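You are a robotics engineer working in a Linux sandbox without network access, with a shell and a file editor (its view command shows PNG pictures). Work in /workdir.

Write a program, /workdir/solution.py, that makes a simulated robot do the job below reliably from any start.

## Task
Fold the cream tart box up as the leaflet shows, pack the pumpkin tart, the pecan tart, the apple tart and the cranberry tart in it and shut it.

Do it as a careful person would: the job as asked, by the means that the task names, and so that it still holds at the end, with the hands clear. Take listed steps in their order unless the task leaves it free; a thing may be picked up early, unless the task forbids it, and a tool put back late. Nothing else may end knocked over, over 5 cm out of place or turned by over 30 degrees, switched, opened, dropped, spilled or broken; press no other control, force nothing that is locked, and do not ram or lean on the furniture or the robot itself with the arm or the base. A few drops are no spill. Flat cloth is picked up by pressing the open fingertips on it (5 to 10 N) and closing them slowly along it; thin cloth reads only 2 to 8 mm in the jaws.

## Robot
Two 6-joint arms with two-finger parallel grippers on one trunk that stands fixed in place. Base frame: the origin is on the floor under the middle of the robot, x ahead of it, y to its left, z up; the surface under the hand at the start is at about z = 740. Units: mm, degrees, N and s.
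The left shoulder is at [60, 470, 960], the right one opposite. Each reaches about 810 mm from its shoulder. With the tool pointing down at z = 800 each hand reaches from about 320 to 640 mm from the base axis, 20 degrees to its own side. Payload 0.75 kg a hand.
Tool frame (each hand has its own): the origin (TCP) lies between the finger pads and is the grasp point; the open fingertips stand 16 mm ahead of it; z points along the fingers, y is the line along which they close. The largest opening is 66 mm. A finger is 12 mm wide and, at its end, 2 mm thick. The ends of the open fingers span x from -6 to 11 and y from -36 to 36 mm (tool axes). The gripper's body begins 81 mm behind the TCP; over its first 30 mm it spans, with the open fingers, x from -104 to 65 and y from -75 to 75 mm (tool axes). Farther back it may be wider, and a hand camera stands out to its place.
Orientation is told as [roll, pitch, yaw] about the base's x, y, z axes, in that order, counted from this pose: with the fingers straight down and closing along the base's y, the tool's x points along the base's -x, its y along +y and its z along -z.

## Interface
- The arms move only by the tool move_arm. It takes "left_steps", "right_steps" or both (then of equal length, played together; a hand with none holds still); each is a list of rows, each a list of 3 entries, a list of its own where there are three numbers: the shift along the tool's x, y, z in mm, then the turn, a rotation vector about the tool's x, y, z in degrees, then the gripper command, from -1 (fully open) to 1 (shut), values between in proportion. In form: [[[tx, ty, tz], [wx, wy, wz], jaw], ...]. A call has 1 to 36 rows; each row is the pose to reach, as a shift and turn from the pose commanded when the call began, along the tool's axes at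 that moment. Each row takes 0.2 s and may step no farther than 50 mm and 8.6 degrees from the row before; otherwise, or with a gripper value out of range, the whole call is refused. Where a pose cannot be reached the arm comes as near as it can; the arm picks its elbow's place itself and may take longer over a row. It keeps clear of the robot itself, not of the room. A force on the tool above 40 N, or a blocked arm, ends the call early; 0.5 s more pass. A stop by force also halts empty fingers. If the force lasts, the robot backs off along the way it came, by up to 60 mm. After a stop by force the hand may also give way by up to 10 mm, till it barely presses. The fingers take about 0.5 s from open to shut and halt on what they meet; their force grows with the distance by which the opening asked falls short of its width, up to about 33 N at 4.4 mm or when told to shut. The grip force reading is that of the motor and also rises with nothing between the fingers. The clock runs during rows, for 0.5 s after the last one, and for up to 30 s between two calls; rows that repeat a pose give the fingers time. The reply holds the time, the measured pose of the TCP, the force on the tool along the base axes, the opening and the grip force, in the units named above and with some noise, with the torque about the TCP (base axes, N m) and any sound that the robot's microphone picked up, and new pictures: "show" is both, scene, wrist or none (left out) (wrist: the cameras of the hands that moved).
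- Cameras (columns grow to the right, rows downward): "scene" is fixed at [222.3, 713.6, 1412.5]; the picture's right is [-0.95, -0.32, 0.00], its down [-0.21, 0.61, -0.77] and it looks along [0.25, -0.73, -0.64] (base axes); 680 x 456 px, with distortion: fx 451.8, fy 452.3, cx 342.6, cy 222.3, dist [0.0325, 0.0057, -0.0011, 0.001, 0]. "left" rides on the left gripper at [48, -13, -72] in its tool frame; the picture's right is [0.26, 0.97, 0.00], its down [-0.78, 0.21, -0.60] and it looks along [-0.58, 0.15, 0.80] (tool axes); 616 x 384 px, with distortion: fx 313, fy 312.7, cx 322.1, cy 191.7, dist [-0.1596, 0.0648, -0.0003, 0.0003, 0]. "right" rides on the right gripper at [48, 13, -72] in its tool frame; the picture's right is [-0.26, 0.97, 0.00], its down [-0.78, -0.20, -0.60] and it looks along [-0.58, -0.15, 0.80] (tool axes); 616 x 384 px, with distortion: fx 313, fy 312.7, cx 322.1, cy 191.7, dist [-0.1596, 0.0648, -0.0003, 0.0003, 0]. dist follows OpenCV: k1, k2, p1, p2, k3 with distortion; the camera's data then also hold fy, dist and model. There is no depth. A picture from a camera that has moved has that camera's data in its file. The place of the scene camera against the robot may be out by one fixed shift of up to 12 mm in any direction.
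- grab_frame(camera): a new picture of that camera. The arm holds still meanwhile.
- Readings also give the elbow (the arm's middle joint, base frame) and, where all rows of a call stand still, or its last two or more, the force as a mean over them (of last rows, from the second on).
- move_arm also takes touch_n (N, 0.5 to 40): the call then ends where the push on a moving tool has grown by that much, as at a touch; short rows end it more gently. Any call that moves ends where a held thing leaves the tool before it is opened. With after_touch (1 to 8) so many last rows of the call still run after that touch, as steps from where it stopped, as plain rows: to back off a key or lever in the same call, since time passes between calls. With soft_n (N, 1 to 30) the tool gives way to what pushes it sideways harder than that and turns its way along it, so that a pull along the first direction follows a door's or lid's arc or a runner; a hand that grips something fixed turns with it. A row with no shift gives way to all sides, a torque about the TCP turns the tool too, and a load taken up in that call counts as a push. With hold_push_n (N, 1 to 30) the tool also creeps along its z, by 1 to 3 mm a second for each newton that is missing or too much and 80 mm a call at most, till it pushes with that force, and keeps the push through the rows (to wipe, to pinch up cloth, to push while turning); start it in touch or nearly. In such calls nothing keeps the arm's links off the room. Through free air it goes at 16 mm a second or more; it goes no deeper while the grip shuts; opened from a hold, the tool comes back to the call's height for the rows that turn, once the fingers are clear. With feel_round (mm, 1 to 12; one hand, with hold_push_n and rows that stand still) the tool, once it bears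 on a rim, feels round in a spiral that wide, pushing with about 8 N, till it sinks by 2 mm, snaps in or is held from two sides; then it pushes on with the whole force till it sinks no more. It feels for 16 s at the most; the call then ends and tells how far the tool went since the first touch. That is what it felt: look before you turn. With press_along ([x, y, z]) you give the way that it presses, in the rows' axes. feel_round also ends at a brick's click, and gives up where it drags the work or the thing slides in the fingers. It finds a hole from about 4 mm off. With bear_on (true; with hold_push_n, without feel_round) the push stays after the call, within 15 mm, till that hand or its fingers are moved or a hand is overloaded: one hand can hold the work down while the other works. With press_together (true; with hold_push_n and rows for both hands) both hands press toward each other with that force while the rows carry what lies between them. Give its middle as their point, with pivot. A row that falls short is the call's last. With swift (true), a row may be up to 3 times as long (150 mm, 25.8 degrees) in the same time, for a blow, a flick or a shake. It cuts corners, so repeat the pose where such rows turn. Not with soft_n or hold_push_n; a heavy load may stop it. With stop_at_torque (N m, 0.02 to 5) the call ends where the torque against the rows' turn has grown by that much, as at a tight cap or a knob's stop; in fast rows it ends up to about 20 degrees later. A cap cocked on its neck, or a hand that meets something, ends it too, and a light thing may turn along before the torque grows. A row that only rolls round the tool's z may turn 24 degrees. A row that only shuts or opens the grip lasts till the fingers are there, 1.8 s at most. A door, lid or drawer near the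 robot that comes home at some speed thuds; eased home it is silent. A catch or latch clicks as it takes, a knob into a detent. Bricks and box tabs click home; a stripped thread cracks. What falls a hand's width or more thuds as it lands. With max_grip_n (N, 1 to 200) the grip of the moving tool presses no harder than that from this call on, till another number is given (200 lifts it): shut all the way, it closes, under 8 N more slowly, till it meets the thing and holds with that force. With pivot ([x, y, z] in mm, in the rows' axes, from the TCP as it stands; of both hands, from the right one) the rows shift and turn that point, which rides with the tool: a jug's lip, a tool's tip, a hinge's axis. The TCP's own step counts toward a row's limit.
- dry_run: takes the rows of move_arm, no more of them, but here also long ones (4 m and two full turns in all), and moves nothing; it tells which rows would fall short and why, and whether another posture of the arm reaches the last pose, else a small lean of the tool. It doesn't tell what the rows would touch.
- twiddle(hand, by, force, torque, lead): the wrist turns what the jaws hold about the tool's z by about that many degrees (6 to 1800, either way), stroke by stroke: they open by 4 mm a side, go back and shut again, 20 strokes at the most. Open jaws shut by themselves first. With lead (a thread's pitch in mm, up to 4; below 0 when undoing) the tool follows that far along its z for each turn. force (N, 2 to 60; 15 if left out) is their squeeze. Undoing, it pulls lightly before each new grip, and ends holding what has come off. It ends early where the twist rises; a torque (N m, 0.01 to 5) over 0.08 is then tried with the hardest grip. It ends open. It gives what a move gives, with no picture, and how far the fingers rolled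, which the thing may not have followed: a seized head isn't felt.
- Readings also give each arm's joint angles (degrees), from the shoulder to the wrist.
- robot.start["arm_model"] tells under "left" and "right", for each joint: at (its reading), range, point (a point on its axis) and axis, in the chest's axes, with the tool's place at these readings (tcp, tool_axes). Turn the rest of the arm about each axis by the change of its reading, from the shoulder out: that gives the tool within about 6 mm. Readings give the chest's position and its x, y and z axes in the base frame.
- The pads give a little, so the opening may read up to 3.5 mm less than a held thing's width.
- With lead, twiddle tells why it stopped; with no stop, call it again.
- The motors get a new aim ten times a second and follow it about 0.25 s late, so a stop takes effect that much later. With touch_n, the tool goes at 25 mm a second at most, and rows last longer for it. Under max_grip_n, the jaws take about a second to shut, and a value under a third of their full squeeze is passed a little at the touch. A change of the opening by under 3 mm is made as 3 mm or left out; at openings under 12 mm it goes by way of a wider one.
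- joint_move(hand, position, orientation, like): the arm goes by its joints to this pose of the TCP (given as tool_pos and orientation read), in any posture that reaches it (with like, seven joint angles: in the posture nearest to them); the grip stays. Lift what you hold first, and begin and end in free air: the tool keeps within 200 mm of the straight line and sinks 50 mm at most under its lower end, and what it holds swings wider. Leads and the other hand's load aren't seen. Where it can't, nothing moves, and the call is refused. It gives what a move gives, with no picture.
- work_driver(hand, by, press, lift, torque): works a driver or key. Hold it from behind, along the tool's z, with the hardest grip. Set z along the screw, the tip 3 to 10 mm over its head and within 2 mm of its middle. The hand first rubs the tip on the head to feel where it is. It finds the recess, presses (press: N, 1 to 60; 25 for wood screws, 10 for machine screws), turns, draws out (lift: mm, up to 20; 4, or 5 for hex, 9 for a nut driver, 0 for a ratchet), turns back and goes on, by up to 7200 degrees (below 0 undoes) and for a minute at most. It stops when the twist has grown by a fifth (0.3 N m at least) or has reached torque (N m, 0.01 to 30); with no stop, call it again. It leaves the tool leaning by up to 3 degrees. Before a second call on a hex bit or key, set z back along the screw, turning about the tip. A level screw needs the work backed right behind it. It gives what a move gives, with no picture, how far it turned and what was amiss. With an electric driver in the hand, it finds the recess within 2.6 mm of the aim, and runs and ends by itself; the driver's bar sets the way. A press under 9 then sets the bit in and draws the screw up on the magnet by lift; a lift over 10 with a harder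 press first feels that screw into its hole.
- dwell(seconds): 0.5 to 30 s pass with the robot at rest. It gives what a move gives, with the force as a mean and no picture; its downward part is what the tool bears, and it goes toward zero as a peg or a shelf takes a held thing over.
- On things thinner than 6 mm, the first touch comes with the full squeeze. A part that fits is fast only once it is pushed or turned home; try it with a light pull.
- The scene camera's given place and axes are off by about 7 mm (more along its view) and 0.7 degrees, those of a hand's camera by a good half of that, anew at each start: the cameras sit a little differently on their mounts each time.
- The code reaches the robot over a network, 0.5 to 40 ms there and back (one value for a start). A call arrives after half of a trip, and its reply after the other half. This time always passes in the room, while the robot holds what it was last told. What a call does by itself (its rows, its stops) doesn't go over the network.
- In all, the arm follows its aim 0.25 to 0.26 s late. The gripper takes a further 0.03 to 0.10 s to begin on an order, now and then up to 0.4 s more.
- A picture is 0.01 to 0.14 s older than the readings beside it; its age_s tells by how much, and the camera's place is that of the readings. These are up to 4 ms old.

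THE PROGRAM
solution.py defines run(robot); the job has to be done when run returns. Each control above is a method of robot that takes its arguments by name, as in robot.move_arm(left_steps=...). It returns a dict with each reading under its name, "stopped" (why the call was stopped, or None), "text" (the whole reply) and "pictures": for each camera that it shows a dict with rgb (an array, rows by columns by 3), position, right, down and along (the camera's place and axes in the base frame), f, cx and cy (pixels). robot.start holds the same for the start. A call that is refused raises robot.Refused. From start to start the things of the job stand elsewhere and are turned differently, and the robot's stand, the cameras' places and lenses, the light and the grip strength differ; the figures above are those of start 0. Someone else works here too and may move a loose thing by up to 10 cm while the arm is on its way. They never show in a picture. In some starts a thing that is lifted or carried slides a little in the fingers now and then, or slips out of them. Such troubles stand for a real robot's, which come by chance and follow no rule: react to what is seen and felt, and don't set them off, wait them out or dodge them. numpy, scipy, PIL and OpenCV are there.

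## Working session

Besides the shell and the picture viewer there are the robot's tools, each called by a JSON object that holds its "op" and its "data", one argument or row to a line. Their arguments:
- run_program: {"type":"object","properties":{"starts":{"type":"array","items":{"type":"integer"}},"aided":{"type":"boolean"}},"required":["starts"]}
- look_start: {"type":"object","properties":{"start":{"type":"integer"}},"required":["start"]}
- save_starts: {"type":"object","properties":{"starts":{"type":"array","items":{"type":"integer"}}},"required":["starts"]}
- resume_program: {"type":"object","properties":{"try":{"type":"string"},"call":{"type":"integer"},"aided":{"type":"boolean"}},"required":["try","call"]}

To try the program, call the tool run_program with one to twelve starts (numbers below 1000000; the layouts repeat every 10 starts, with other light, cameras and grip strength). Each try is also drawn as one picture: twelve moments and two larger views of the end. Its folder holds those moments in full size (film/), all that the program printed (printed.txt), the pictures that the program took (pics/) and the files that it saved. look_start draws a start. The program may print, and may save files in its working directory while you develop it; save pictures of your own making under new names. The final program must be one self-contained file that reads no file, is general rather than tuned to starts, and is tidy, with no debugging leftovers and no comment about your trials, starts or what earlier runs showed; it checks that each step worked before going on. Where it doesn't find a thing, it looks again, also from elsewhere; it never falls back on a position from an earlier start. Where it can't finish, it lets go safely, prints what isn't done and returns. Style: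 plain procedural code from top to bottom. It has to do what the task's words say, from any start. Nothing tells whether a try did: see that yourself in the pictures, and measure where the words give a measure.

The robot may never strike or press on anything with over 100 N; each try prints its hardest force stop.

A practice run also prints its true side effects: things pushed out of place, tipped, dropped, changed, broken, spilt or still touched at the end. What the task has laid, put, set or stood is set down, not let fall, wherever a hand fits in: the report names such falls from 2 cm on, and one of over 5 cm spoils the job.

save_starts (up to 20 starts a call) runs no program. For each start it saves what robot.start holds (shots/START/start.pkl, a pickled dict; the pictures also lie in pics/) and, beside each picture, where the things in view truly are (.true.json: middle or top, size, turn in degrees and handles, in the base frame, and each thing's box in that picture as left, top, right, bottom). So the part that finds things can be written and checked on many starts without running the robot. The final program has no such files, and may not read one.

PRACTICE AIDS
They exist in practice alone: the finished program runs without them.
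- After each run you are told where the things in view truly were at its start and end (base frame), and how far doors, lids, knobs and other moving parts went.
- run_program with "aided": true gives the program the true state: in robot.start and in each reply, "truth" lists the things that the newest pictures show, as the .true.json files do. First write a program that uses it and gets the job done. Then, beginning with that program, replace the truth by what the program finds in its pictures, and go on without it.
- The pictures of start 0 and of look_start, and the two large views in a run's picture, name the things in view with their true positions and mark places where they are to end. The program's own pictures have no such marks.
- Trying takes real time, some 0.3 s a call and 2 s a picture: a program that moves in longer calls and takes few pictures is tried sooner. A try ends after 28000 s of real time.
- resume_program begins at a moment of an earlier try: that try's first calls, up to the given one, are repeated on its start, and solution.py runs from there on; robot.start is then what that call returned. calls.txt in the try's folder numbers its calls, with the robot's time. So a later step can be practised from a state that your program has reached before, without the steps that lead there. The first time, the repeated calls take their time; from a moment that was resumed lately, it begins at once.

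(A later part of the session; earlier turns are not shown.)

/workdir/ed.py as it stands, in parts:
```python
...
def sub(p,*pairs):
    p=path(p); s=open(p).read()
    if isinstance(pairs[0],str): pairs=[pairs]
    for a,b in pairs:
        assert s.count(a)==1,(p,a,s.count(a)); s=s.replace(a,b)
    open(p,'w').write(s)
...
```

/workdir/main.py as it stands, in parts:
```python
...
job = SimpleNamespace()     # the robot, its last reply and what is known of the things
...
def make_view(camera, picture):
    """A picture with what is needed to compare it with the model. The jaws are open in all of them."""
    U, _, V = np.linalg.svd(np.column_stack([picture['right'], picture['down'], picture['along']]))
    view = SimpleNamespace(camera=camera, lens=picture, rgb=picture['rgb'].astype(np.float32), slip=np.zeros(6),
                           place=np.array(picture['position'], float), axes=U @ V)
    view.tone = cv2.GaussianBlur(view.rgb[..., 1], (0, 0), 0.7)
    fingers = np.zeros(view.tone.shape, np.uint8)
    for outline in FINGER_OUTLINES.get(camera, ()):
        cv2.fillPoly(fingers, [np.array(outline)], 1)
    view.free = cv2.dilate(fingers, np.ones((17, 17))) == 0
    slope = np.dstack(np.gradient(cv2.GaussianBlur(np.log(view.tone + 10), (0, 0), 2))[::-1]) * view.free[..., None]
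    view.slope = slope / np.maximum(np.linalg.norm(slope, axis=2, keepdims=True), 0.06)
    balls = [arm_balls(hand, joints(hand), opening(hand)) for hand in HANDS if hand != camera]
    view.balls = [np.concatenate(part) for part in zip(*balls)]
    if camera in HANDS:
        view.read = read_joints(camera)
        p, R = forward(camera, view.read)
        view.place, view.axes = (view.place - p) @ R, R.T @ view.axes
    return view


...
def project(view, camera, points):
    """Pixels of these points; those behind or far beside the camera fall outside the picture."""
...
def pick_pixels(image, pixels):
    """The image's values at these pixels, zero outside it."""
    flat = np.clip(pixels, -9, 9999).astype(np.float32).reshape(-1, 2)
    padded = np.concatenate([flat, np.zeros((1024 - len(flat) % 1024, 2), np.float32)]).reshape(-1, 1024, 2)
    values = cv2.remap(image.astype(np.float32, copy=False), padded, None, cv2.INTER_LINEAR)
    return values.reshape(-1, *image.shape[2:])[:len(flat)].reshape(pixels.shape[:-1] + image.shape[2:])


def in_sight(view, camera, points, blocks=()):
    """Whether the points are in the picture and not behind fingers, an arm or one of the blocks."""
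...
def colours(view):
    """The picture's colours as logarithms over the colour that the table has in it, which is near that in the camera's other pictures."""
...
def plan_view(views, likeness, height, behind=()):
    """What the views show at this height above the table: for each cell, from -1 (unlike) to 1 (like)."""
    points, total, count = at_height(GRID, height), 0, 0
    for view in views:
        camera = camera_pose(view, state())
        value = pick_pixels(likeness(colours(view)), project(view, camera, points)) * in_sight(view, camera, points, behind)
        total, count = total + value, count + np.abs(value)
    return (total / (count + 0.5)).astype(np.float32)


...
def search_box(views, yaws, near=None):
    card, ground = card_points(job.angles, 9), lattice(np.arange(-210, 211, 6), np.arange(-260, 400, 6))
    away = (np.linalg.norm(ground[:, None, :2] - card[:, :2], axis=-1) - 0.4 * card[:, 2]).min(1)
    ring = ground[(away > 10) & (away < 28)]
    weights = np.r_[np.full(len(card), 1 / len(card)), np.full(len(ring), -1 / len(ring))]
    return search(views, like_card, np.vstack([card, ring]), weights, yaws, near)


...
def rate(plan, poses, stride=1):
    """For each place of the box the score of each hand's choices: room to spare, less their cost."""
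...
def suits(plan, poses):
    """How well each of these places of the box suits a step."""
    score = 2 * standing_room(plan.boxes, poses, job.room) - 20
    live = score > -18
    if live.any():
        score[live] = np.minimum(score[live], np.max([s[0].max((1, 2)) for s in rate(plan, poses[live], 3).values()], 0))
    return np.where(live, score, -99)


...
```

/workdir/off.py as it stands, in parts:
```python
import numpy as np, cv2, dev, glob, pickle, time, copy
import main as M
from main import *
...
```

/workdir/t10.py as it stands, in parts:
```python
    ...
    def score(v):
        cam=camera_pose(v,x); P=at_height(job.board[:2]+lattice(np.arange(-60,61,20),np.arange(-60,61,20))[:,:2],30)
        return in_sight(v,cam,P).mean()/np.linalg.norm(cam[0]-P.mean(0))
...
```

```bash
cd /workdir; cat tail_dev.py go.sh build.sh; cat dev.py; cat src/g_pack.py
```

```text
import sys, time, glob; sys.path.insert(0,'/workdir')
import dev
TRIES=4
STOP=None
SKIP=False
OVERRIDE=False
TRACE=()
AB=lambda n:''.join(w[0] for w in n.split()).upper()
def true_state():
    T=job.robot.things; b=T.get('cream tart box')
    if not b: return None,{}
    p=np.array([*b['centre'][:2],b['yaw']],float); g0,g1=job.gauge
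    p=np.r_[(turn(Z,g1[2]-g0[2])@((p-g0)*[1,1,0]))[:2]+g1[:2],p[2]+g1[2]-g0[2]]
    return p,{n:T['cream tart box '+n]['now'] for n in HINGES if 'cream tart box '+n in T}
def compare(label):
    if not hasattr(job,'gauge'): return
    p,A=true_state()
    if p is None: print('  ',label,job.pose,' '.join(f'{AB(n)} {job.angles[n]:.0f}' for n in HINGES if abs(job.angles[n])>1.5)); return
    bad=[n for n in A if abs(A[n]-job.angles[n])>(4 if n not in ('wall top','inner wall') else 12)]
    print('  ',label,job.pose,'err',job.pose-p,' '.join(f"{AB(n)} {job.angles[n]:.0f}/{A.get(n,np.nan):.0f}"+'!'*(n in bad) for n in HINGES if n in bad or abs(job.angles[n]-job.shown.get(n,0))>2.5),'n',job.robot.n)
    job.shown=dict(job.angles)
    return p,A,bad
_look=look
def look(ranges=None,wide=False):
    tag=job.robot.tag; job.robot.tag='look'; job.asked=(ranges,wide); job.robot.mark('look'); failed=False
    try: views=_look(ranges,wide)
    except Trouble as e:
        job.fails=getattr(job,'fails',0)+1
        if not OVERRIDE or not job.robot.things or (job.fails==1 and sys._getframe(1).f_code.co_name=='check'): print('   look failed'); job.robot.tag=tag; raise
        print('   LOOK FAILED',e); views=[]; failed=True
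    job.fails=0; r=compare(f'look {len(views)}'); job.robot.tag=tag
    if OVERRIDE and r:
        p,A,bad=r
        if failed or np.abs(job.pose-p).max()>7: print('   OVERRIDE pose'); job.pose=p
        for n in bad:
            if failed or abs(A[n]-job.angles[n])>10: print('   OVERRIDE',n); job.angles[n]=A[n]
    return views
_drag=drag
def drag(path): print('   drag',path[0],path[-1],'n',job.robot.n); _drag(path)
_carry=carry
def carry(path): print('   carry',path[0],path[-1],'n',job.robot.n); _carry(path)
_choose=choose
def choose(plan):
    c=_choose(plan); print('   hand',c.hand,'cost %.1f clear %.0f'%(c.cost,c.clear),'posture',c.posture,'n',job.robot.n); return c
_tarts=look_for_tarts
def look_for_tarts(kinds):
    tag=job.robot.tag; job.robot.tag='tarts'; job.asked=kinds; job.robot.mark('tarts')
    try: _tarts(kinds)
    finally:
        job.robot.tag=tag; T=job.robot.things
        print('   tarts',*[f"{k} {in_frame(job.pose,job.tarts[k])[:2]}"+(f" err {job.tarts[k]-T[k+' tart']['centre']}" if k+' tart' in T else '') for k in kinds if k in job.tarts],'n',job.robot.n)
_wait=wait
def wait(seconds):
    _wait(seconds)
    if seconds>=2 and job.robot.things: peek()
def peek(label='hold'):
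    tag=job.robot.tag; job.robot.tag='peek'; job.robot.grab_frame(camera='scene'); job.robot.tag=tag; p,A=true_state()
    if p is not None: print('     ',label,p-job.pose,' '.join(f'{AB(n)} {A[n]:.0f}' for n in A if abs(A[n]-job.angles[n])>4),'n',job.robot.n)
_go=go
def go(hand,way,**o):
    if job.robot.tag not in TRACE or len(way)>1 and job.robot.tag=="s12" or (hand==job.holder and job.robot.tag!='s23') or sys._getframe(1).f_code.co_name not in ('roll_front','shut','crease_front'): return _go(hand,way,**o)
    for pt in way:
        _go(hand,[pt],**o); tag=job.robot.tag; job.robot.tag='peek'; job.robot.grab_frame(camera='scene')
        if tag=='s23': job.robot.grab_frame(camera=OTHER[hand])
        job.robot.tag=tag; p,A=true_state()
        Q,t=frame(p if p is not None else job.pose); P,R=measured(hand); w=opening(hand)
        tips=sorted([((P+R@fingertip(w,s)-t)@Q)[1:] for s in (1,-1)],key=lambda v:v[0]); want=sorted([(pt[0]+pt[1]@fingertip(pt[2],s))[1:] for s in (1,-1)],key=lambda v:v[0])
        print('     ',hand[0],'tips',*[np.round(v).astype(int) for v in tips],'want',*[np.round(v).astype(int) for v in want],'F',*[np.round(job.reply[h+'_force']@Q)[1:].astype(int) for h in (hand,OTHER[hand])],
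              'box',np.round((p-job.pose)@Q) if p is not None else '',' '.join(f'{AB(n)} {A[n]:.0f}' for n in (LID+WINGS+BACK_EARS if tag=='s23' else FRONT+SIDES+FRONT_EARS) if n in A),job.robot.n)
_held=held_up
def held_up(hand,height):
    r=_held(hand,height); print('      held up',np.round(measured(hand)[0]-arm[hand].p),r)
    return r
_attempt=attempt
def attempt(steps):
    print('  >',steps[0].words,'top',steps[0].top); _attempt(steps)
_check=check
def check(step,finished):
    _check(step,finished); job.tries=len(step.tried) if step.act is not pack else 0
    if job.tries>=TRIES and not step.done(): raise Trouble('too many tries')
_lock=lock_front
def lock_front(hand):
    if job.robot.things: peek('rolled')
    c=job.clicks; r=_lock(hand); print('      clicks',job.clicks-c,'n',job.robot.n); return r
def trial(robot):
    if robot.start['time_s']>1:
        d,first=dev.find_mark(robot.start); job.angles=dict.fromkeys(PANELS,0.); steps=list_steps()[int(d['tag'][4:]):]
        dev.restore(globals(),first); dev.restore(globals(),d); job.robot,job.reply=robot,robot.start
        robot.things={**d['things'],**robot.things}; robot.n=d['n']; robot.mark('surveyed')
    else:
        begin(robot); steps=list_steps(); survey([job.first_views['scene']]); job.shown={}
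        b=robot.things.get('cream tart box'); job.gauge=(np.array([*b['centre'][:2],b['yaw']],float) if b else job.pose.copy(),job.pose.copy())
        look_for_tarts(list(FILLINGS)); allot_slots(); robot.mark('surveyed')
        job.variant=int(abs(robot.start['left_tool_pos'][0])*10)%2; print('variant',job.variant)
        if SKIP:
            steps=steps[10:13]
            for s in steps: s.after={h:a for h,a in s.after.items() if h in FRONT}; expect(s,{h:(a if h in FRONT else 0.) for h,a in s.before.items()})
    try:
        while steps:
            k=(13 if SKIP else 25)-len(steps)
            if (STOP is not None and k>=STOP) or job.reply['time_s']>2500: return
            job.tries=0; robot.tag=f's{k}'; robot.mark(f'step{k}'); print(k,steps[0].words,'n',robot.n,'t %.0f'%job.reply['time_s'])
            carry_out(steps); steps.pop(0)
    except (Trouble,robot.Refused) as e: print('GIVING UP',e); retreat()
    else: print('DONE clicks',job.clicks)
    for h in HANDS: park(h)
run=dev.guarded(trial,globals())
#!/bin/bash
# go.sh [STOP]
cd /workdir; sed -e "s/^STOP=.*/STOP=${1:-None}/" tail_dev.py > v/tail.py
./build.sh v/tail.py; python -c "import solution"
#!/bin/bash
# build.sh [dev tail file]
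cd /workdir; cat src/[a-z]_*.py > main.py; cp main.py solution.py
if [ -n "$1" ]; then cat $1 >> solution.py; fi
# development wrapper: logs all calls; not part of the final program
import sys, pickle, copy, time, traceback, numpy as np
np.set_printoptions(suppress=True,precision=1,linewidth=170)
class Proxy:
    def __init__(s,robot,G,n=0):
        s.r=robot; s.G=G; s.start=robot.start; s.Refused=robot.Refused; s.n=n; s.tag=''; s.things={}; s.fresh=set()
        s.f=open('log.pkl','wb'); s.note(robot.start,'start',{}); s.t0=time.time()
    def note(s,r,name,kw):
        if r.get('truth'):
            s.fresh={t['name'] for t in r['truth']}
            for t in r['truth']: s.things[t['name']]=t
        job=s.G['job']; d=dict(n=s.n,call=name,kw=kw,tag=s.tag,r=r)
        if r.get('pictures'): d['job']=s.snap(); d['things']=copy.deepcopy(s.things)
        pickle.dump(d,s.f); s.f.flush()
    def snap(s,full=False):
        return copy.deepcopy(({k:v for k,v in vars(s.G['job']).items() if k not in ('robot','reply','cache')+(() if full else ('first_views',))},{h:vars(a) for h,a in s.G['arm'].items()}))
    def mark(s,name):
        d=dict(n=s.n,call='mark',tag=name,job=s.snap(name=='surveyed'),things=copy.deepcopy(s.things),r={}); pickle.dump(d,s.f); s.f.flush()
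        if name.startswith('step'):
            with open('marks.pkl','ab') as f: pickle.dump(dict(d,key=key(s.G['job'].reply)),f)
        if name=='surveyed': pickle.dump(d,open('surveyed.pkl','wb'))
    def __getattr__(s,name):
        def call(**kw):
            r=getattr(s.r,name)(**kw); s.n+=1; s.note(r,name,kw); return r
        return call
def load(run):
    import glob
    if isinstance(run,int): run=glob.glob(f'/workdir/runs/{run:03d}_*')[0]
    out=[]
    with open(run+'/log.pkl','rb') as f:
        while True:
            try: out.append(pickle.load(f))
            except EOFError: return out
def key(r): return np.r_[r['time_s']/10,r['left_tool_pos'],r['right_tool_pos'],r['left_orientation'],r['right_orientation']]
def stream(path):
    with open(path,'rb') as f:
        while True:
            try: yield pickle.load(f)
            except (EOFError,pickle.UnpicklingError): return
def find_mark(start):
    import glob
    best=(1e9,None,None)
    for p in sorted(glob.glob('/workdir/runs/*/marks.pkl'))[::-1]:
        for d in stream(p):
            e=np.abs(d['key']-key(start)).max()
            if e<best[0]: best=(e,d,p)
        if best[0]<0.25: break
    print('resumed',best[2],best[1]['tag'],best[1]['n'],'off %.2f'%best[0])
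    return best[1],pickle.load(open(best[2].replace('marks','surveyed'),'rb'))
def restore(G,d):
    from types import SimpleNamespace
    j,a=copy.deepcopy(d['job']); vars(G['job']).update(j); G['job'].cache={}
    for h in a: G['arm'][h]=SimpleNamespace(**a[h])
def guarded(f,G):
    def run(robot):
        sys.stdout=open('out.txt','w',buffering=1)
        t=time.time(); c=time.process_time(); P=Proxy(robot,G)
        try: f(P)
        except Exception: traceback.print_exc(file=sys.stdout)
        print('calls',P.n,'robot s',G['job'].reply['time_s'],'real s %.0f cpu %.0f'%(time.time()-t,time.process_time()-c),time.strftime('%H:%M:%S',time.gmtime(t)))
    return run


# ---------------------------------------------------------------- the tarts

# Colours over that of the table, as logarithms: green, red less green, green less blue.
FILLINGS = {'pumpkin': (0.35, 0.28, 0.56), 'pecan': (-0.08, 0.19, 0.15), 'apple': (0.87, -0.16, 0.35), 'cranberry': (-0.55, 0.65, -0.22)}
CRUST = np.array([0.55, -0.02, 0.3])
HUE = np.array([[0, 1, 0], [1, -1, 0], [0, 1, -1.0]]).T
HUE_SPREAD = np.array([0.45, 0.07, 0.13])
RING = turn(Z, np.arange(0, 360, 10))[:, :, 0]
HALF_TART, FILLING_TOP = 10.0, 18.5
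SLOTS = np.array([(x, y, 2 * CARD + HALF_TART) for y in (32, -29) for x in (31, -31)])
TART_LEANS = (0, 10, -10, 20, -20, 28, -28, 35, -35, 42, -42)


def like_colour(c, colour, shade=0.45):
    spread = np.r_[shade, HUE_SPREAD[1:] + 0.25 * np.maximum(np.abs(colour[1:]) - 0.2, 0)]
    return np.exp(-(((c @ HUE - colour) / spread) ** 2).sum(-1) / 2)


def like_filling(c, kind, shade=0.45):
    """The fillings are glossy, the smooth pumpkin most of all, so more or less white light is added to their colours."""
    light = (WOOD * np.exp(FILLINGS[kind] @ np.linalg.inv(HUE)) / 255) ** 2.2
    sheens = (0, 0.015, 0.04) + (-0.019, -0.012, 0.08, 0.14) * (kind == 'pumpkin')
    return np.max([like_colour(c, np.log(255 * (light + sheen) ** (1 / 2.2) / WOOD) @ HUE, shade) for sheen in sheens], 0)


def in_frame(pose, points):
    Q, t = frame(pose)
    return (points - t) @ Q


def support(place):
    """Height over the table of what lies under this place."""
    if (np.abs(in_frame(job.pose, at_height(place, 0))[:2]) < 80).all():
        return 2 * CARD
    return BOARD_TOP * (np.abs(in_frame(job.board, at_height(place, 0))[:2]) < [90, 105]).all()


def centre_tart(views, kind, place):
    """The middle of a tart near this place, by the round edge of its filling, and how plainly a ring of crust with that filling shows."""
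    height, walls = support(place), box_blocks()
    across = (CRUST - FILLINGS[kind]) / HUE_SPREAD ** 2
    across /= across @ (CRUST - FILLINGS[kind])

    def rings(view, places, radii):
        points = at_height(places, height + FILLING_TOP)[..., None, None, :] + np.array(radii)[:, None, None] * RING
        return pick_pixels(colours(view), project(view, camera_pose(view, state()), points))

    def shown(view):
        return in_sight(view, camera_pose(view, state()), at_height(place, height + FILLING_TOP) + 24 * RING, walls)

    for spacing in (2, 0.7, 0.25):
        places, score = place + lattice(np.arange(-5, 6), np.arange(-5, 6))[:, :2] * spacing, np.zeros(121)
        for view in views:
            crust = np.clip((rings(view, places, (17, 18.5, 21.5, 23)) @ HUE - FILLINGS[kind]) @ across, 0, 1)
            score += ([-1, -1, 1, 1] @ crust) @ shown(view)
        place = places[score.argmax()]
    seen, ring, fillings = np.array([shown(view) for view in views]), [], dict.fromkeys(FILLINGS, 0)
    for view, part in zip(views, seen):
        if part.any():
            inside, crust = rings(view, place, (9, 12, 15))[:, part], rings(view, place, (22, 23.5))[:, part]
            inside = inside + CRUST[0] - np.median(crust[..., 1])       # as if it were lit as usual
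            ring.extend(like_colour(crust, CRUST).max(0) - like_colour(inside, CRUST, 0.2).mean(0))
            fillings = {name: fit + like_filling(inside, name, 0.28).mean(0).sum() for name, fit in fillings.items()}
    right = seen.any(0).mean() > 0.6 and max(fillings, key=fillings.get) == kind
    return at_height(place, height + HALF_TART), np.percentile(ring, 35) if right else 0


def find_tart(views, kind):
    """Rings of crust and patches of this filling are tried."""
    disc = lattice(np.arange(-33, 34, 3), np.arange(-33, 34, 3))
    radius, found = np.hypot(*disc[:, :2].T), []
    inside, outside = (radius > 6) & (radius < 17), (radius > 28) & (radius < 34)
    signs = ((lambda c: like_colour(c, CRUST), 3.0 * (np.abs(radius - 23) < 3) - 1.5 * (inside | outside), 6),
             (lambda c: like_filling(c, kind), 3.0 * inside - 1.5 * outside, 2))
    for height, (like, weights, count) in itertools.product((BOARD_TOP, CARD), signs):
        for pose, _ in search(views, lambda c: (2 * like(c) - 0.8) * not_robot(c), disc + (height + FILLING_TOP) * Z, weights, [0], count=count):
            found.append(centre_tart(views, kind, pose[:2]))
    return max(found, key=lambda f: f[1])


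def rim_shows(view, middle):
    """Whether a tart's rim runs all round this place; from close by, the hand's shadow spoils the colours."""
    points = middle + (FILLING_TOP - HALF_TART) * Z + np.arange(17, 27.1, 0.7)[:, None, None] * RING
    across = pick_pixels(colours(view), project(view, camera_pose(view, state()), points))
    return np.percentile(np.abs(across[2:] - across[:-2]).max((0, 2)), 12) > 0.2


def view_from_above(hand, target, distances, turned):
    """A photo as steeply down on the target as the arm manages, from the side given by turned where there is a choice."""
    qs = viewpoints(hand, target, distances)
    if not len(qs):
        raise Trouble(f'the {hand} arm finds no place to look from')
    p, R = forward(hand, qs)
    sight = unit(p + R @ job.first_views[hand].place - target)
    return photo_from(hand, qs[(sight @ unit(Z + 0.3 * turn(Z, turned) @ X) - np.abs(qs - joints(hand)).max(1) / 1500).argmax()])


def nearest_hand(point):
    return min(HANDS, key=lambda hand: np.linalg.norm(point - SHOULDER[hand]))


def look_for_tarts(kinds):
    """Find the board and these tarts, looking first where each was last seen and then farther around."""
    views = []
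    for kind in kinds:
        board = at_height(job.board[:2], 22)
        last = job.tarts.get(kind, board)
        looks = [(last, 260), (board, 340), (on_table(0 * Z), 300), (last, 400)]
        middle, fit = find_tart(views, kind) if views else (None, 0)
        while fit < 0.22:
            if not looks:
                raise Trouble(f'the {kind} tart is not to be seen')
            target, far = looks.pop(0)
            for _ in range(2):
                views.append(view_from_above(nearest_hand(target), target, (far, far + 40), 180 + 100 * len(views)))
            board, fit = search_board(views, job.board)
            if fit > 0.35:
                job.board = board
            middle, fit = find_tart(views, kind)
        job.tarts[kind] = middle
    furnish()


def tart_blocks(middles):
    return [block(turn(Z, a), middle, (-24, -11, -HALF_TART), (24, 11, HALF_TART)) for middle in middles for a in (0, 45, 90, 135)]


def is_packed(kind):
    return (np.abs(in_frame(job.pose, job.tarts[kind])[:2] - [0, 1.5]) < [45, 40]).all()


def furnish():
    """Bring the list of things that the arms keep clear of up to date."""
    loose = [middle for middle in job.tarts.values() if support(middle[:2]) == 0]
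    job.room = job.fixed + [board_block(job.board)] + [block(np.eye(3), middle, (-27, -27, -10), (27, 27, 14)) for middle in loose]
    job.packed = [block(np.eye(3), job.tarts[kind], (-27, -27, -10), (27, 27, 12)) for kind in job.tarts if is_packed(kind)]


def grasp_choices(box, middle, leans, width):
    """Ways to bring the fingers down on both sides of a tart."""
    choices = []
    for lean, heading in itertools.product(leans, range(0, 360, 10)):
        R = turn(Z, heading) @ turn(Y, -lean) @ DOWN
        way = [spot(middle + (1 + up) * Z - R @ [2.5, 0, 11], R, width, box) for up in (75, 27, 0)]
        choices.append(option(abs(lean) / 7, way, lean=lean, heading=heading))
    return choices


def takes(kind, box):
    """The ways in which a hand can take this tart, in the box's frame, best first and with their scores."""
    middles = {name: in_frame(job.pose, middle) for name, middle in job.tarts.items()}
    choices = grasp_choices(box, middles.pop(kind), TART_LEANS, OPEN)
    choices = [c for c in choices if clearance(c, tart_blocks(middles.values())) > 0]
    found = []
    for hand in HANDS if choices else ():
        room, posture = reach_room(hand, choices, job.pose[None], job.fixed)
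        found += [(min(2 * r, c.clear) - c.cost, hand, c, k) for c, r, k in zip(choices, room[0], posture[0]) if r > 0]
    if not found:
        raise Trouble(f'no hand reaches the {kind} tart')
    return sorted(found, key=lambda f: -f[0])


def allot_slots():
    """The tarts that are farthest away need the most lean, so they get the slots that are farthest from the arm."""
    shoulder = SHOULDER[nearest_hand(at_height(job.board[:2], 0))]
    job.slots = dict(zip(sorted(FILLINGS, key=lambda kind: -np.linalg.norm(job.tarts[kind] - shoulder)), SLOTS))


def plan_put(angles, kind, _):
    _, hand, take, _ = takes(kind, SimpleNamespace(blocks={}))[0]
    earlier = [job.slots[name] for name in itertools.takewhile(kind.__ne__, FILLINGS)]
    return task(grasp_choices(shape(angles), job.slots[kind], {take.lean, -take.lean}, 58), hands=(hand,), things=tart_blocks(earlier))


def carry_way(hand, take, put, posture, others):
    """The way from the tart's place to its slot, no higher than need be, or None if the arm cannot follow it."""
    (p0, R0, _, _, box, _), p1 = take.way[-1], put.way[-1][0]
    blocks, way = [*box.blocks.values(), *tart_blocks(others)], []
    turned, count = (put.heading - take.heading + 180) % 360 - 180, int(np.linalg.norm(p1 - p0) / 20) + 3
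    for t in np.linspace(0, 1, count):
        p, R = (p0 + t * (p1 - p0)) * [1, 1, 0], turn(Z, t * turned) @ R0
        points = np.vstack([HAND_POINTS @ R.T, finger_points(50)[::2] @ R.T, R @ [2.5, 0, 11] + 30 * RING - (HALF_TART + 1) * Z])
        height = next((z for z in range(44, 200, 4) if distance(points + p + z * Z, blocks).min() > 9), 200)
        way.append([p + height * Z, R, 0, NO_FORCE])
    heights = np.pad([p[2] for p, *_ in way], 1, 'edge')
    for k, point in enumerate(way):
        point[0][2] = heights[k:k + 3].max()
    q, room = inverse(hand, *(np.array(part) for part in list(zip(*placed(way + [put.way[-1]])))[:2]))
    return way if room[posture].min() > 2 and np.abs(np.diff(q[posture], axis=0)).max() < 30 else None


def plan_carry(kind):
    """How to take a tart and where and how to put it: the hand keeps its lean, so that the tart stays level."""
    others = [in_frame(job.pose, middle) for name, middle in job.tarts.items() if name != kind]
    free = [slot for slot in SLOTS if all(np.linalg.norm((slot - other)[:2]) > 53 for other in others)]
    options, pairs = takes(kind, shape(job.angles)), []
    for slot in free:
        for hand in {hand for _, hand, *_ in options}:
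            leans = {take.lean for _, by, take, _ in options if by == hand}
            puts = [c for c in grasp_choices(shape(job.angles), slot, leans, 58) if clearance(c, tart_blocks(others)) > 0]
            rooms = reach_room(hand, puts, job.pose[None], job.room)[0][0] if puts else []
            pairs += [(min(room, put.clear) + score - 20 * (slot != job.slots[kind]).any() - abs((put.heading - take.heading + 180) % 360 - 180) / 25, hand, take, put, posture)
                      for put, room in zip(puts, rooms) if room > 0 for score, by, take, posture in options if by == hand and take.lean == put.lean]
    for _, hand, take, put, posture in sorted(pairs, key=lambda pair: -pair[0])[:40]:
        way = carry_way(hand, take, put, posture, others)
        if way:
            return SimpleNamespace(hand=hand, posture=posture, take=take.way, way=way, put=put.way)
    raise Trouble(f'no way into the box for the {kind} tart')


def pack(kind):
    """Carry one tart from where it stands to a free slot."""
    plan = plan_carry(kind)
    hand = plan.hand
    park(OTHER[hand])
    hover(hand, plan.take, plan.posture)
    go(hand, plan.take[:2], step=20)
    if not rim_shows(still_photo(hand), job.tarts[kind]) and np.abs(job.doubted - job.tarts[kind]).max() > 3:
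        job.doubted = job.tarts[kind]
        raise Trouble(f'the {kind} tart is not where it was')
    go(hand, plan.take[1:], step=8, rest=1)
    grip(hand, 0, rest=1, max_grip_n=4)
    try:
        held = opening(hand)
        if not 38 < held < 58:
            raise Trouble(f'the fingers missed the {kind} tart')
        for way, step in ((plan.way[:1], 12), (plan.way[1:], 25), ([(plan.put[-1][0] + 8 * Z, plan.put[-1][1], 0, NO_FORCE)], 10)):
            go(hand, way, step=step)
            if opening(hand) < held - 8:
                job.tarts[kind] = arm[hand].p
                raise Trouble(f'the {kind} tart slipped out of the fingers')
        shift(hand, -8.5 * Z, step=4, rest=1)
        job.tarts[kind] = at_height((arm[hand].p + arm[hand].R @ [2.5, 0, 11])[:2], SLOTS[0, 2])
    finally:
        grip(hand, 58, rest=2, max_grip_n=200)
    go(hand, plan.put[-2::-1], step=12)
```

```bash
cd /workdir; for s in 1000 1001 1002 1003 1004 1005 1007 1008 1009 1016 1018; do echo $s $(grep -n grab_frame runs/097_start$s/calls.txt | sed -n 23p | cut -d: -f2) '|' $(grep -A1 grab_frame runs/097_start$s/calls.txt | grep -v -e '^--' | sed -n '45,48p' | tr '\n' ' '); done; free -m
```

```text
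1000 69 82.3 s grab_frame | 70 98.6 s joint_move 72 99.6 s grab_frame 73 100.8 s joint_move 75 101.9 s grab_frame
1001 76 81.9 s grab_frame | 77 97.5 s joint_move 79 98.5 s grab_frame 80 99.9 s joint_move 82 100.9 s grab_frame
1002 69 79.2 s grab_frame | 70 96.5 s joint_move 72 97.5 s grab_frame 73 98.7 s joint_move 75 99.7 s grab_frame
1003 69 82.3 s grab_frame | 70 98.5 s joint_move 72 99.6 s grab_frame 73 100.8 s joint_move 75 101.8 s grab_frame
1004 69 79.6 s grab_frame | 70 97.6 s joint_move 72 98.6 s grab_frame 73 99.9 s joint_move 75 100.9 s grab_frame
1005 70 78.3 s grab_frame | 71 91.5 s joint_move 73 92.6 s grab_frame 74 93.3 s joint_move 76 94.4 s grab_frame
1007 69 81.1 s grab_frame | 70 97.8 s joint_move 72 98.8 s grab_frame 73 99.9 s joint_move 75 100.9 s grab_frame
1008 69 77.7 s grab_frame | 70 95.8 s joint_move 72 96.8 s grab_frame 73 98.3 s joint_move 75 99.3 s grab_frame
1009 69 79.7 s grab_frame | 70 95.8 s joint_move 72 96.8 s grab_frame 73 98.1 s joint_move 75 99.1 s grab_frame
1016 69 80.0 s grab_frame | 70 95.9 s joint_move 72 96.9 s grab_frame 73 98.3 s joint_move 75 99.3 s grab_frame
1018 69 77.4 s grab_frame | 70 93.7 s joint_move 72 94.8 s grab_frame 73 95.6 s joint_move 75 96.6 s grab_frame
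               total        used        free      shared  buff/cache   available
Mem:            3984         319        3722          13         134        3665
Swap:              0           0           0
```

```bash
cd /workdir; cat src/b_box.py src/e_plan.py
```

```text
# ---------------------------------------------------------------- the box

SIDES = ('left side', 'right side')
FRONT = ('front wall', 'wall top', 'inner wall')
LID = ('back wall', 'lid', 'lid flap')
WINGS = ('left lid wing', 'right lid wing')
FRONT_EARS = ('left front ear', 'right front ear')
BACK_EARS = ('left back ear', 'right back ear')
CARD = 1.5                  # half the card's thickness


def cut_blank():
    """The panels of the flat blank: x runs across it, y toward the lid, from the middle of the floor."""
    panels = {}

    def add(name, parent, hinge, outward, outline):
        outline = np.array([(x, y, 0.0) for x, y in outline])
        if np.cross(outline, np.roll(outline, -1, 0))[:, 2].sum() < 0:
            outline = outline[::-1]
        panels[name] = SimpleNamespace(parent=parent, hinge=np.array([*hinge, 0.0]), outline=outline,
                                       outward=np.array([*outward, 0.0]), axis=np.cross([*outward, 0.0], Z))

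    def both(half):
        return half + [(-x, y) for x, y in half[::-1]]

    add('floor', None, (0, 0), (0, 1), both([(81.5, -81.5), (81.5, 81.5)]))
    add('front wall', 'floor', (0, -81.5), (0, -1), both([(82.7, -81.5), (82.7, -132.5)]))
    add('wall top', 'front wall', (0, -132.5), (0, -1), both([(78.5, -132.5), (78.5, -138.7)]))
    add('inner wall', 'wall top', (0, -138.7), (0, -1), both([(78.5, -138.7), (75.6, -187.2)]))
    add('back wall', 'floor', (0, 81.5), (0, 1), both([(81.4, 81.5), (81.4, 134)]))
    add('lid', 'back wall', (0, 134), (0, 1), both([(77.7, 134), (77.7, 286)]))
    add('lid flap', 'lid', (0, 286), (0, 1), both([(72.5, 286), (60.5, 328.9)]))
    side = ((81.5, -78), (132.2, -78), (132.2, 78), (81.5, 78))
    ear = ((84.5, 78), (130.3, 78), (130.3, 117.1), (120.3, 137.2), (84.5, 137.2))
    wing = ((77.7, 139.5), (85.8, 141.6), (94.9, 147.6), (106.3, 161.2), (119.8, 186.2), (119.9, 262.7), (77.7, 279.4))
    for s, name in ((-1, 'left'), (1, 'right')):
        add(f'{name} side', 'floor', (s * 81.5, 0), (s, 0), [(s * x, y) for x, y in side])
        for t, end in ((-1, 'front'), (1, 'back')):
            add(f'{name} {end} ear', f'{name} side', (s * 107, t * 78), (0, t), [(s * x, t * y) for x, y in ear])
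        add(f'{name} lid wing', 'lid', (s * 77.7, 215), (s, 0), [(s * x, y) for x, y in wing])
    return panels


PANELS = cut_blank()


def folded(angles):
    """For each panel, the turn and shift that take it from the flat blank to its place in the box's frame."""
    places = {'floor': (np.eye(3), CARD * Z)}
    for name, panel in list(PANELS.items())[1:]:
        R, t = places[panel.parent]
        Q = turn(panel.axis, angles[name])
        places[name] = (R @ Q, t + R @ (panel.hinge - Q @ panel.hinge))
    return places


def panel_blocks(angles, without=()):
    return [block(R, t, PANELS[name].outline.min(0) - CARD * Z, PANELS[name].outline.max(0) + CARD * Z)
            for name, (R, t) in folded(angles).items() if name not in without]


def frame(pose):
    """Axes and origin of a frame that stands on the table at (x, y, yaw)."""
    pose = np.asarray(pose, float)
    return turn(Z, pose[..., 2]), pose * [1, 1, 0] + TABLE * Z


def box_blocks():
    if job.pose is None:
        return []
    Q, t = frame(job.pose)
    return [(Q @ R, t + Q @ middle, half) for R, middle, half in panel_blocks(job.angles)]


# ---------------------------------------------------------------- laying out a step in the box's frame

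ENOUGH = 18.0               # room to spare beyond this counts no more
HOVER = 90.0                # height of the fingertips before and after a step


def shape(angles, changes=()):
    """The box with some hinges changed: where its panels are, and the blocks that they fill."""
    angles = {**angles, **dict(changes)}
    key = tuple(round(float(angles[name]), 1) for name in HINGES)
    if key not in job.cache:
        job.cache[key] = SimpleNamespace(angles=angles, places=folded(angles), blocks=dict(zip(PANELS, panel_blocks(angles))))
    return job.cache[key]


def hinge_frame(box, name):
    """A hinge's middle, the way out across it, its axis and the normal of the panel that bears it."""
    panel = PANELS[name]
    R, t = box.places[panel.parent]
    return t + R @ panel.hinge, R @ panel.outward, R @ panel.axis, R[:, 2]


def astride(hinge, out, along, flip):
    """Axes of a hand that closes across a hinge and leans outward and along it; finger flip is the outer one."""
    _, outward, axis, normal = hinge
    return turn(axis, -out) @ turn(outward, along) @ tool_axes(-normal, flip * outward)


def standing(R, width, side, point):
    """The TCP's place when this fingertip stands on the point."""
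    tips = finger_points(width, side)
    lowest = (tips[tips[:, 2] == 16] @ R[2]).min()
    return np.r_[(point - R @ fingertip(width, side))[:2], point[2] - lowest]


def touching(box, name, flat, R, width, side):
    """The TCP's place when this finger lies against a panel's outside, its tip over a point of the flat blank."""
    (Q, t), outline = box.places[name], PANELS[name].outline[:, :2]
    local = (finger_points(width, side) - fingertip(width, side)) @ R.T @ Q + [*flat, 0]
    over = ((local[:, :2] >= outline.min(0) - 0.5) & (local[:, :2] <= outline.max(0) + 0.5)).all(1)
    return t + Q @ [*flat, -CARD - local[over, 2].max(initial=0)] - R @ fingertip(width, side)


def spot(p, R, width, box, touches=(), force=NO_FORCE):
    """A waypoint, with the box as it is then and the panels that the fingers may touch."""
    return p, R, width, force, box, touches


def raised(point, height=HOVER):
    p, R, width, _, box, touches = point
    return spot(p + Z * max(0, height - (p + 16 * R[:, 2])[2]), R, width, box, touches)


def slack(way):
    """The same waypoints without a push."""
    return [(p, R, width, NO_FORCE) for p, R, width, *_ in way]


def option(cost, way, **more):
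    return SimpleNamespace(cost=cost, way=way, clear=None, **more)


def clearance(choice, things=()):
    """Room between the hand and the table and those parts of the box that it is not to touch."""
    if choice.clear is None:
        choice.clear = ENOUGH
        for p, R, width, _, box, touches in choice.way:
            body, fingers = HAND_POINTS @ R.T + p, finger_points(width)[::2] @ R.T + p
            apart = [b for name, b in box.blocks.items() if name not in touches and name != 'floor']
            choice.clear = min(choice.clear, body[:, 2].min(), distance(body, [*box.blocks.values(), *things]).min(),
                               3 * distance(fingers, [*apart, *things]).min())
            if choice.clear < 0:
                break
    return choice.clear


def placed(way, pose=None):
    Q, t = frame(job.pose if pose is None else pose)
    return [(t + Q @ p, Q @ R, width, Q @ force) for p, R, width, force, *_ in way]


def go(hand, way, **options):
    move(hand, placed(way), **options)


def reach_room(hand, choices, poses, room, stride=1):
    """For each place of the box and each choice: the room to the arm's limits and to the things around."""
    keys = sorted({*range(0, len(choices[0].way), stride), 1, len(choices[0].way) - 2, len(choices[0].way) - 1})
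    P, R, width = (np.array([[c.way[k][i] for k in keys] for c in choices]) for i in range(3))
    tips = P[:, :, None] + np.stack([16 * R[..., 2] + s * width[..., None] / 2 * R[..., 1] for s in (-1, 1)], 2)
    balls = np.concatenate([P[:, :, None] + HAND_BALLS[[0, 4, 7, 9, 10], :3] @ np.swapaxes(R, -1, -2), tips], 2)
    radii = np.r_[HAND_BALLS[[0, 4, 7, 9, 10], 3], 5, 5]
    rooms, postures = np.zeros((2, len(poses), len(choices)))
    for i, (Q, t) in enumerate(zip(*frame(poses))):
        q, free = inverse(hand, t + P @ Q.T, Q @ R)
        free = np.where(np.abs(np.diff(q, axis=2)).max((2, 3), initial=0) > 110, -99, free.min(2)) - [[0], [1]]
        free, postures[i] = np.minimum(free.max(0), ENOUGH), np.minimum(free, ENOUGH - np.array([[0], [1]])).argmax(0)
        points = t + balls[free > 0] @ Q.T
        near = (distance(points, room) - radii).min((1, 2)) - 5
        borne = np.where(points[:, :, -2:, 2] < TABLE + 7, table_depth(points[:, :, -2:]), 99).min((1, 2))
        free[free > 0] = np.minimum(free[free > 0], np.minimum(near, borne))
        rooms[i] = free
    return rooms, postures.astype(int)


def swept(way):
    balls = [hand_balls(p, R, width) for p, R, width, *_ in way]
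    return [np.concatenate(part) for part in zip(*balls)]


def hold_choices(spots, boxes):
    """Ways to press the shut fingers on the floor while the box goes through these shapes."""
    choices = []
    blocks = [b for box in boxes for name, b in box.blocks.items() if name != 'floor' and b[1][2] > 4]
    for (k, (x, y)), lean, roll in itertools.product(enumerate(spots), (12, 26, 40), (0, 90, 180, 270)):
        for heading in range(0, 360, 30):
            R = turn(Z, heading) @ turn(Y, lean) @ turn(Z, roll) @ DOWN
            down = spot(standing(R, 0, 0, np.array([x, y, 2 * CARD])), R, 0, boxes[0])
            choices.append(option(1.5 * k + lean / 15, [raised(down), down]))
    middles, radii = (np.array(part) for part in zip(*[hand_balls(*c.way[1][:3]) for c in choices]))
    for choice, gap in zip(choices, (distance(middles, blocks) - radii).min(1)):
        choice.clear = min(2 * gap, ENOUGH)
    return [c for c in choices if c.clear > 0]


HOLDING = ((slice(None), slice(-1, None)), (slice(0, 1), slice(None)), (slice(-1, None), slice(None)))


def task(work, helps=(), hands=HANDS, things=(), together=HOLDING):
    """The choices for the working hand and for the one that helps, with the gaps between them.

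    helps are choices or spots on the floor to hold; together pairs the parts of two ways that run at once.
    """
    work = [c for c in work if clearance(c, things) > 0]
    if not work:
        raise Trouble('the fingers have no room')
    boxes, gaps = list({id(point[4]): point[4] for point in work[0].way}.values()), 1e3
    if helps:
        helps = [c for c in (helps if hasattr(helps[0], 'way') else hold_choices(helps, boxes[::2] + boxes[-1:])) if clearance(c) > 0]
        if not helps:
            raise Trouble('the helping hand has no room')
        for mine, theirs in together:
            middles, radii = zip(*[swept(c.way[theirs]) for c in helps])
            gaps = np.minimum(gaps, [ball_gap((np.array(middles), radii[0]), swept(c.way[mine])) for c in work])
    return SimpleNamespace(work=work, helps=helps, gaps=gaps, boxes=boxes, hands=hands)


def standing_room(boxes, poses, room):
    """Room between the box and the things around it, and how far it is from hanging over the table's edge."""
    Q, t = frame(poses)
    points = np.vstack([t0 + np.linspace(panel.outline, np.roll(panel.outline, -1, 0), 4, endpoint=False).reshape(-1, 3) @ R.T
                        for box in boxes for (R, t0), panel in zip(box.places.values(), PANELS.values())])
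    _, kept = np.unique(np.round(points / 14), axis=0, return_index=True)
    return np.minimum(distance(t[:, None] + points[kept] @ np.swapaxes(Q, 1, 2), room).min(1), table_depth(t) - 65)


def rate(plan, poses, stride=1):
    """For each place of the box the score of each hand's choices: room to spare, less their cost."""
    scores = {}
    for hand in plan.hands:
        room, posture = reach_room(hand, plan.work, poses, job.room, stride)
        room = np.minimum(room, [c.clear for c in plan.work])
        score = np.where(room > 0, room - [c.cost for c in plan.work], -99)[..., None]
        help_posture = None
        if plan.helps:
            live = (room > 0).any(1)
            helped, help_posture = np.zeros((2, len(poses), len(plan.helps)), int)
            if live.any():
                helped[live], help_posture[live] = reach_room(OTHER[hand], plan.helps, poses[live], job.room, stride)
            helped = np.minimum(helped, [c.clear for c in plan.helps]).astype(np.float32)
            pair = np.minimum(helped[:, None], (plan.gaps - 2).astype(np.float32))
            extra = np.where(pair > 0, (pair - ENOUGH) / 2 - np.float32([c.cost for c in plan.helps]), -99)
            score = score + (extra if stride == 1 else extra.max(2, keepdims=True))
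        scores[hand] = (score, posture, help_posture)
    return scores


def joints_along(hand, way, posture):
    return inverse(hand, *(np.array(part) for part in list(zip(*placed(way)))[:2]))[0][posture]


def choose(plan):
    """The hand, its way and the helping hand's way that suit the box's present place best; ways that failed count less."""
    ranked = []
    for hand, (score, posture, help_posture) in rate(plan, job.pose[None]).items():
        for R in (R for by, R in job.tried if by == hand):
            score = score - [[4 * np.allclose(c.way[1][1], R, atol=0.05)] for c in plan.work]
        for k in np.argsort(-score[0], axis=None)[:60]:
            i, j = np.unravel_index(k, score[0].shape)
            if score[0, i, j] > -40:
                ranked.append((score[0, i, j], hand, i, j, posture[0, i], plan.helps and help_posture[0, j]))
    for _, hand, i, j, posture, help_posture in sorted(ranked, key=lambda r: -r[0]):
        work, other = plan.work[i], OTHER[hand]
        chosen = SimpleNamespace(**vars(work), hand=hand, posture=posture, help=None, help_posture=help_posture)
        if not plan.helps:
            return chosen
        chosen.help = plan.helps[j].way
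        mine = arm_balls(hand, joints_along(hand, work.way, posture), 0)
        theirs = arm_balls(other, joints_along(other, chosen.help, help_posture)[-1], 0)
        if min(ball_gap((mine[0][:, -5:], mine[1][-5:]), theirs).min(), ball_gap(mine, (theirs[0][-5:], theirs[1][-5:])).min()) > 10:
            return chosen
    raise Trouble('no hand reaches')


def hover(hand, way, posture):
    travel(hand, joints_along(hand, way[:1], posture)[0])


def get_ready(chosen):
    """Bring the working hand over its start and have the other one hold the box down."""
    hand, other = chosen.hand, OTHER[chosen.hand]
    if chosen.help is None:
        park(other)
    hover(hand, chosen.way, chosen.posture)
    views = []
    if chosen.help:
        job.holder = hand
        hover(other, chosen.help, chosen.help_posture)
        job.holder = other
        views = glance(other)
        p, R, *_ = chosen.help[-1]
        go(other, [chosen.help[0], (p + 15 * Z, R, 0, NO_FORCE)], step=30)
        go(other, [(p + 2 * Z, R, 0, NO_FORCE), (p, R, 0, -25 * Z)], step=8, rest=1, newtons=7)
    glance(hand, views)
    grip(hand, chosen.way[0][2])


def lift_off(hand, height=HOVER, back=0.0):
    """Ease the push, draw the fingers back and raise them, leaning toward the shoulder if the arm is too short."""
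    a = arm[hand]
    if a.force.any():
        move(hand, [(None, None, None, NO_FORCE)], newtons=13)
    p = a.p - back * a.R[:, 2]
    up = max(0, TABLE + height - (p + 16 * a.R[:, 2])[2] + abs(a.R[2, 1]) * a.width / 4)
    tops = [p + up * (Z + k * unit((SHOULDER[hand] - p) * [1, 1, 0])) for k in (0, 0.2, 0.4, 0.7, 1)]
    top = next((top for top in tops if nearest_joints(hand, top, a.R, a.q)[1] > 0), tops[0])
    move(hand, [(p,), (top,)], step=30)


def let_go():
    if job.holder:
        lift_off(job.holder)
    job.holder = None
```

```bash
cd /workdir; cat ed.py; cp main.py v/main_097.py; grep -n "view.rgb\|\.rgb" src/*.py | cut -c1-200; python - <<'E'
from ed import sub
sub('src/i_place.py','''    live = score > -18
    if live.any():
        score[live] = np.minimum(score[live], np.max([s[0].max((1, 2)) for s in rate(plan, poses[live], 3).values()], 0))
    return np.where(live, score, -99)''','''    live = score > -18
    for some in np.split(np.flatnonzero(live), range(100, live.sum(), 100)) if live.any() else ():
        score[some] = np.minimum(score[some], np.max([s[0].max((1, 2)) for s in rate(plan, poses[some], 3).values()], 0))
    return np.where(live, score, -99)''')
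E
```

```text
def path(p): return p if '/' in p else '/workdir/src/'+p+('' if p.endswith('.py') else '.py')
def sub(p,*pairs):
    p=path(p); s=open(p).read()
    if isinstance(pairs[0],str): pairs=[pairs]
    for a,b in pairs:
        assert s.count(a)==1,(p,a,s.count(a)); s=s.replace(a,b)
    open(p,'w').write(s)
def cut(p,a,b,new):
    p=path(p); s=open(p).read(); i=s.index(a); j=s.index(b,i+1) if b else len(s); open(p,'w').write(s[:i]+new+s[j:])
src/c_see.py:15:    view.tone = cv2.GaussianBlur(view.rgb[..., 1], (0, 0), 0.7)
src/d_find.py:26:        logs, woods = np.log(cv2.GaussianBlur(view.rgb, (0, 0), 0.8) + 5), job.woods.setdefault(view.camera, [])
src/d_find.py:31:        c[..., 0] = np.where(view.rgb[..., 0] > 248, np.maximum(c[..., 0], c[..., 1] - 0.1), c[..., 0])     # overexposed red
```

```bash
cd /workdir; python - <<'E'
from ed import sub
sub('src/i_place.py','''    live = score > -18
    for some in np.split(np.flatnonzero(live), range(100, live.sum(), 100)) if live.any() else ():
''','''    live = score > -18
    for first in range(0, live.sum(), 100):     # a part at a time, to spare memory
        some = np.flatnonzero(live)[first:first + 100]
''')
sub('c_see',"rgb=picture['rgb'].astype(np.float32), slip","rgb=picture['rgb'], slip")
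sub('c_see',"cv2.GaussianBlur(view.rgb[..., 1], (0, 0), 0.7)","cv2.GaussianBlur(view.rgb[..., 1].astype(np.float32), (0, 0), 0.7)")
sub('d_find',"        logs, woods = np.log(cv2.GaussianBlur(view.rgb, (0, 0), 0.8) + 5), job.woods.setdefault(view.camera, [])\n",
 "        logs = np.log(cv2.GaussianBlur(view.rgb.astype(np.float32), (0, 0), 0.8) + 5)\n        woods = job.woods.setdefault(view.camera, [])\n")
sub('d_find',"    away = (np.linalg.norm(ground[:, None, :2] - card[:, :2], axis=-1) - 0.4 * card[:, 2]).min(1)\n",
 "    away = functools.reduce(np.minimum, (np.linalg.norm(ground[:, :2] - p[:2], axis=1) - 0.4 * p[2] for p in card))\n")
sub('d_find',"""        value = pick_pixels(likeness(colours(view)), project(view, camera, points)) * in_sight(view, camera, points, behind)
""","""        seen = np.vstack([in_sight(view, camera, part, behind) for part in np.array_split(points, 12)])
        value = pick_pixels(likeness(colours(view)), project(view, camera, points)) * seen
""")
E
./build.sh
python - <<'E'
s=open('/workdir/t70.py').read()
s=s.replace("            return d['r']\n","""            a,b=[np.array([v for k in sorted(x) for v in flat(x[k])]) for x in (kw,d['kw'])]
            s.off=max(s.off,np.abs(a-b).max(initial=0) if a.shape==b.shape else 999); s.trail.append(a)
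            return d['r']
""").replace("s.off=0\n","s.off=0; s.trail=[]\n").replace("def rss()","def flat(v): return [] if isinstance(v,str) else [w for u in v for w in flat(u)] if isinstance(v,(list,tuple)) else [float(v)]\ndef rss()")
s=s.replace("import main as M","M=importlib.import_module(sys.argv[3] if len(sys.argv)>3 else 'main')").replace("endswith('main.py')","startswith('/workdir') and 'main' in f.f_code.co_filename")
s=s.replace("print('calls',R.n,","import hashlib; print(hashlib.md5(np.concatenate(R.trail).round(3).tobytes()).hexdigest(),'off',R.off,'calls',R.n,").replace('[:22]','[:10]')
open('/workdir/t70.py','w').write(s)
E
cp v/main_097.py main_old.py
(python t70.py runs/096_start100 9999 main_old > v/o1.txt &) ; python t70.py runs/096_start100; sleep 20; cat v/o1.txt | head -4
```

```text
base 96.628736
The box is folded, packed and shut.
8a8165e6c2b0ba3e772fa59d58f14ba6 off 0.1507833086386654 calls 956 cpu 238 end rss 258.29376 [379.7 -51.4  -5.9]
  337 ball_gap<task<plan_side
  317 ball_gap<air<route
  302 project<in_sight<plan_view
  302 pick_pixels<in_sight<plan_view
  302 at_height<search<search_board
  302 in_sight<plan_view<search_table_edge
  302 project<plan_view<search_table_edge
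  302 pick_pixels<plan_view<search_table_edge
  302 like_table<plan_view<search_table_edge
  302 not_robot<like_table<plan_view
base 96.555008
The box is folded, packed and shut.
8a8165e6c2b0ba3e772fa59d58f14ba6 off 0.1507833086386654 calls 956 cpu 250 end rss 270.0288 [379.7 -51.4  -5.9]
  727 rate<suits<make_room
```

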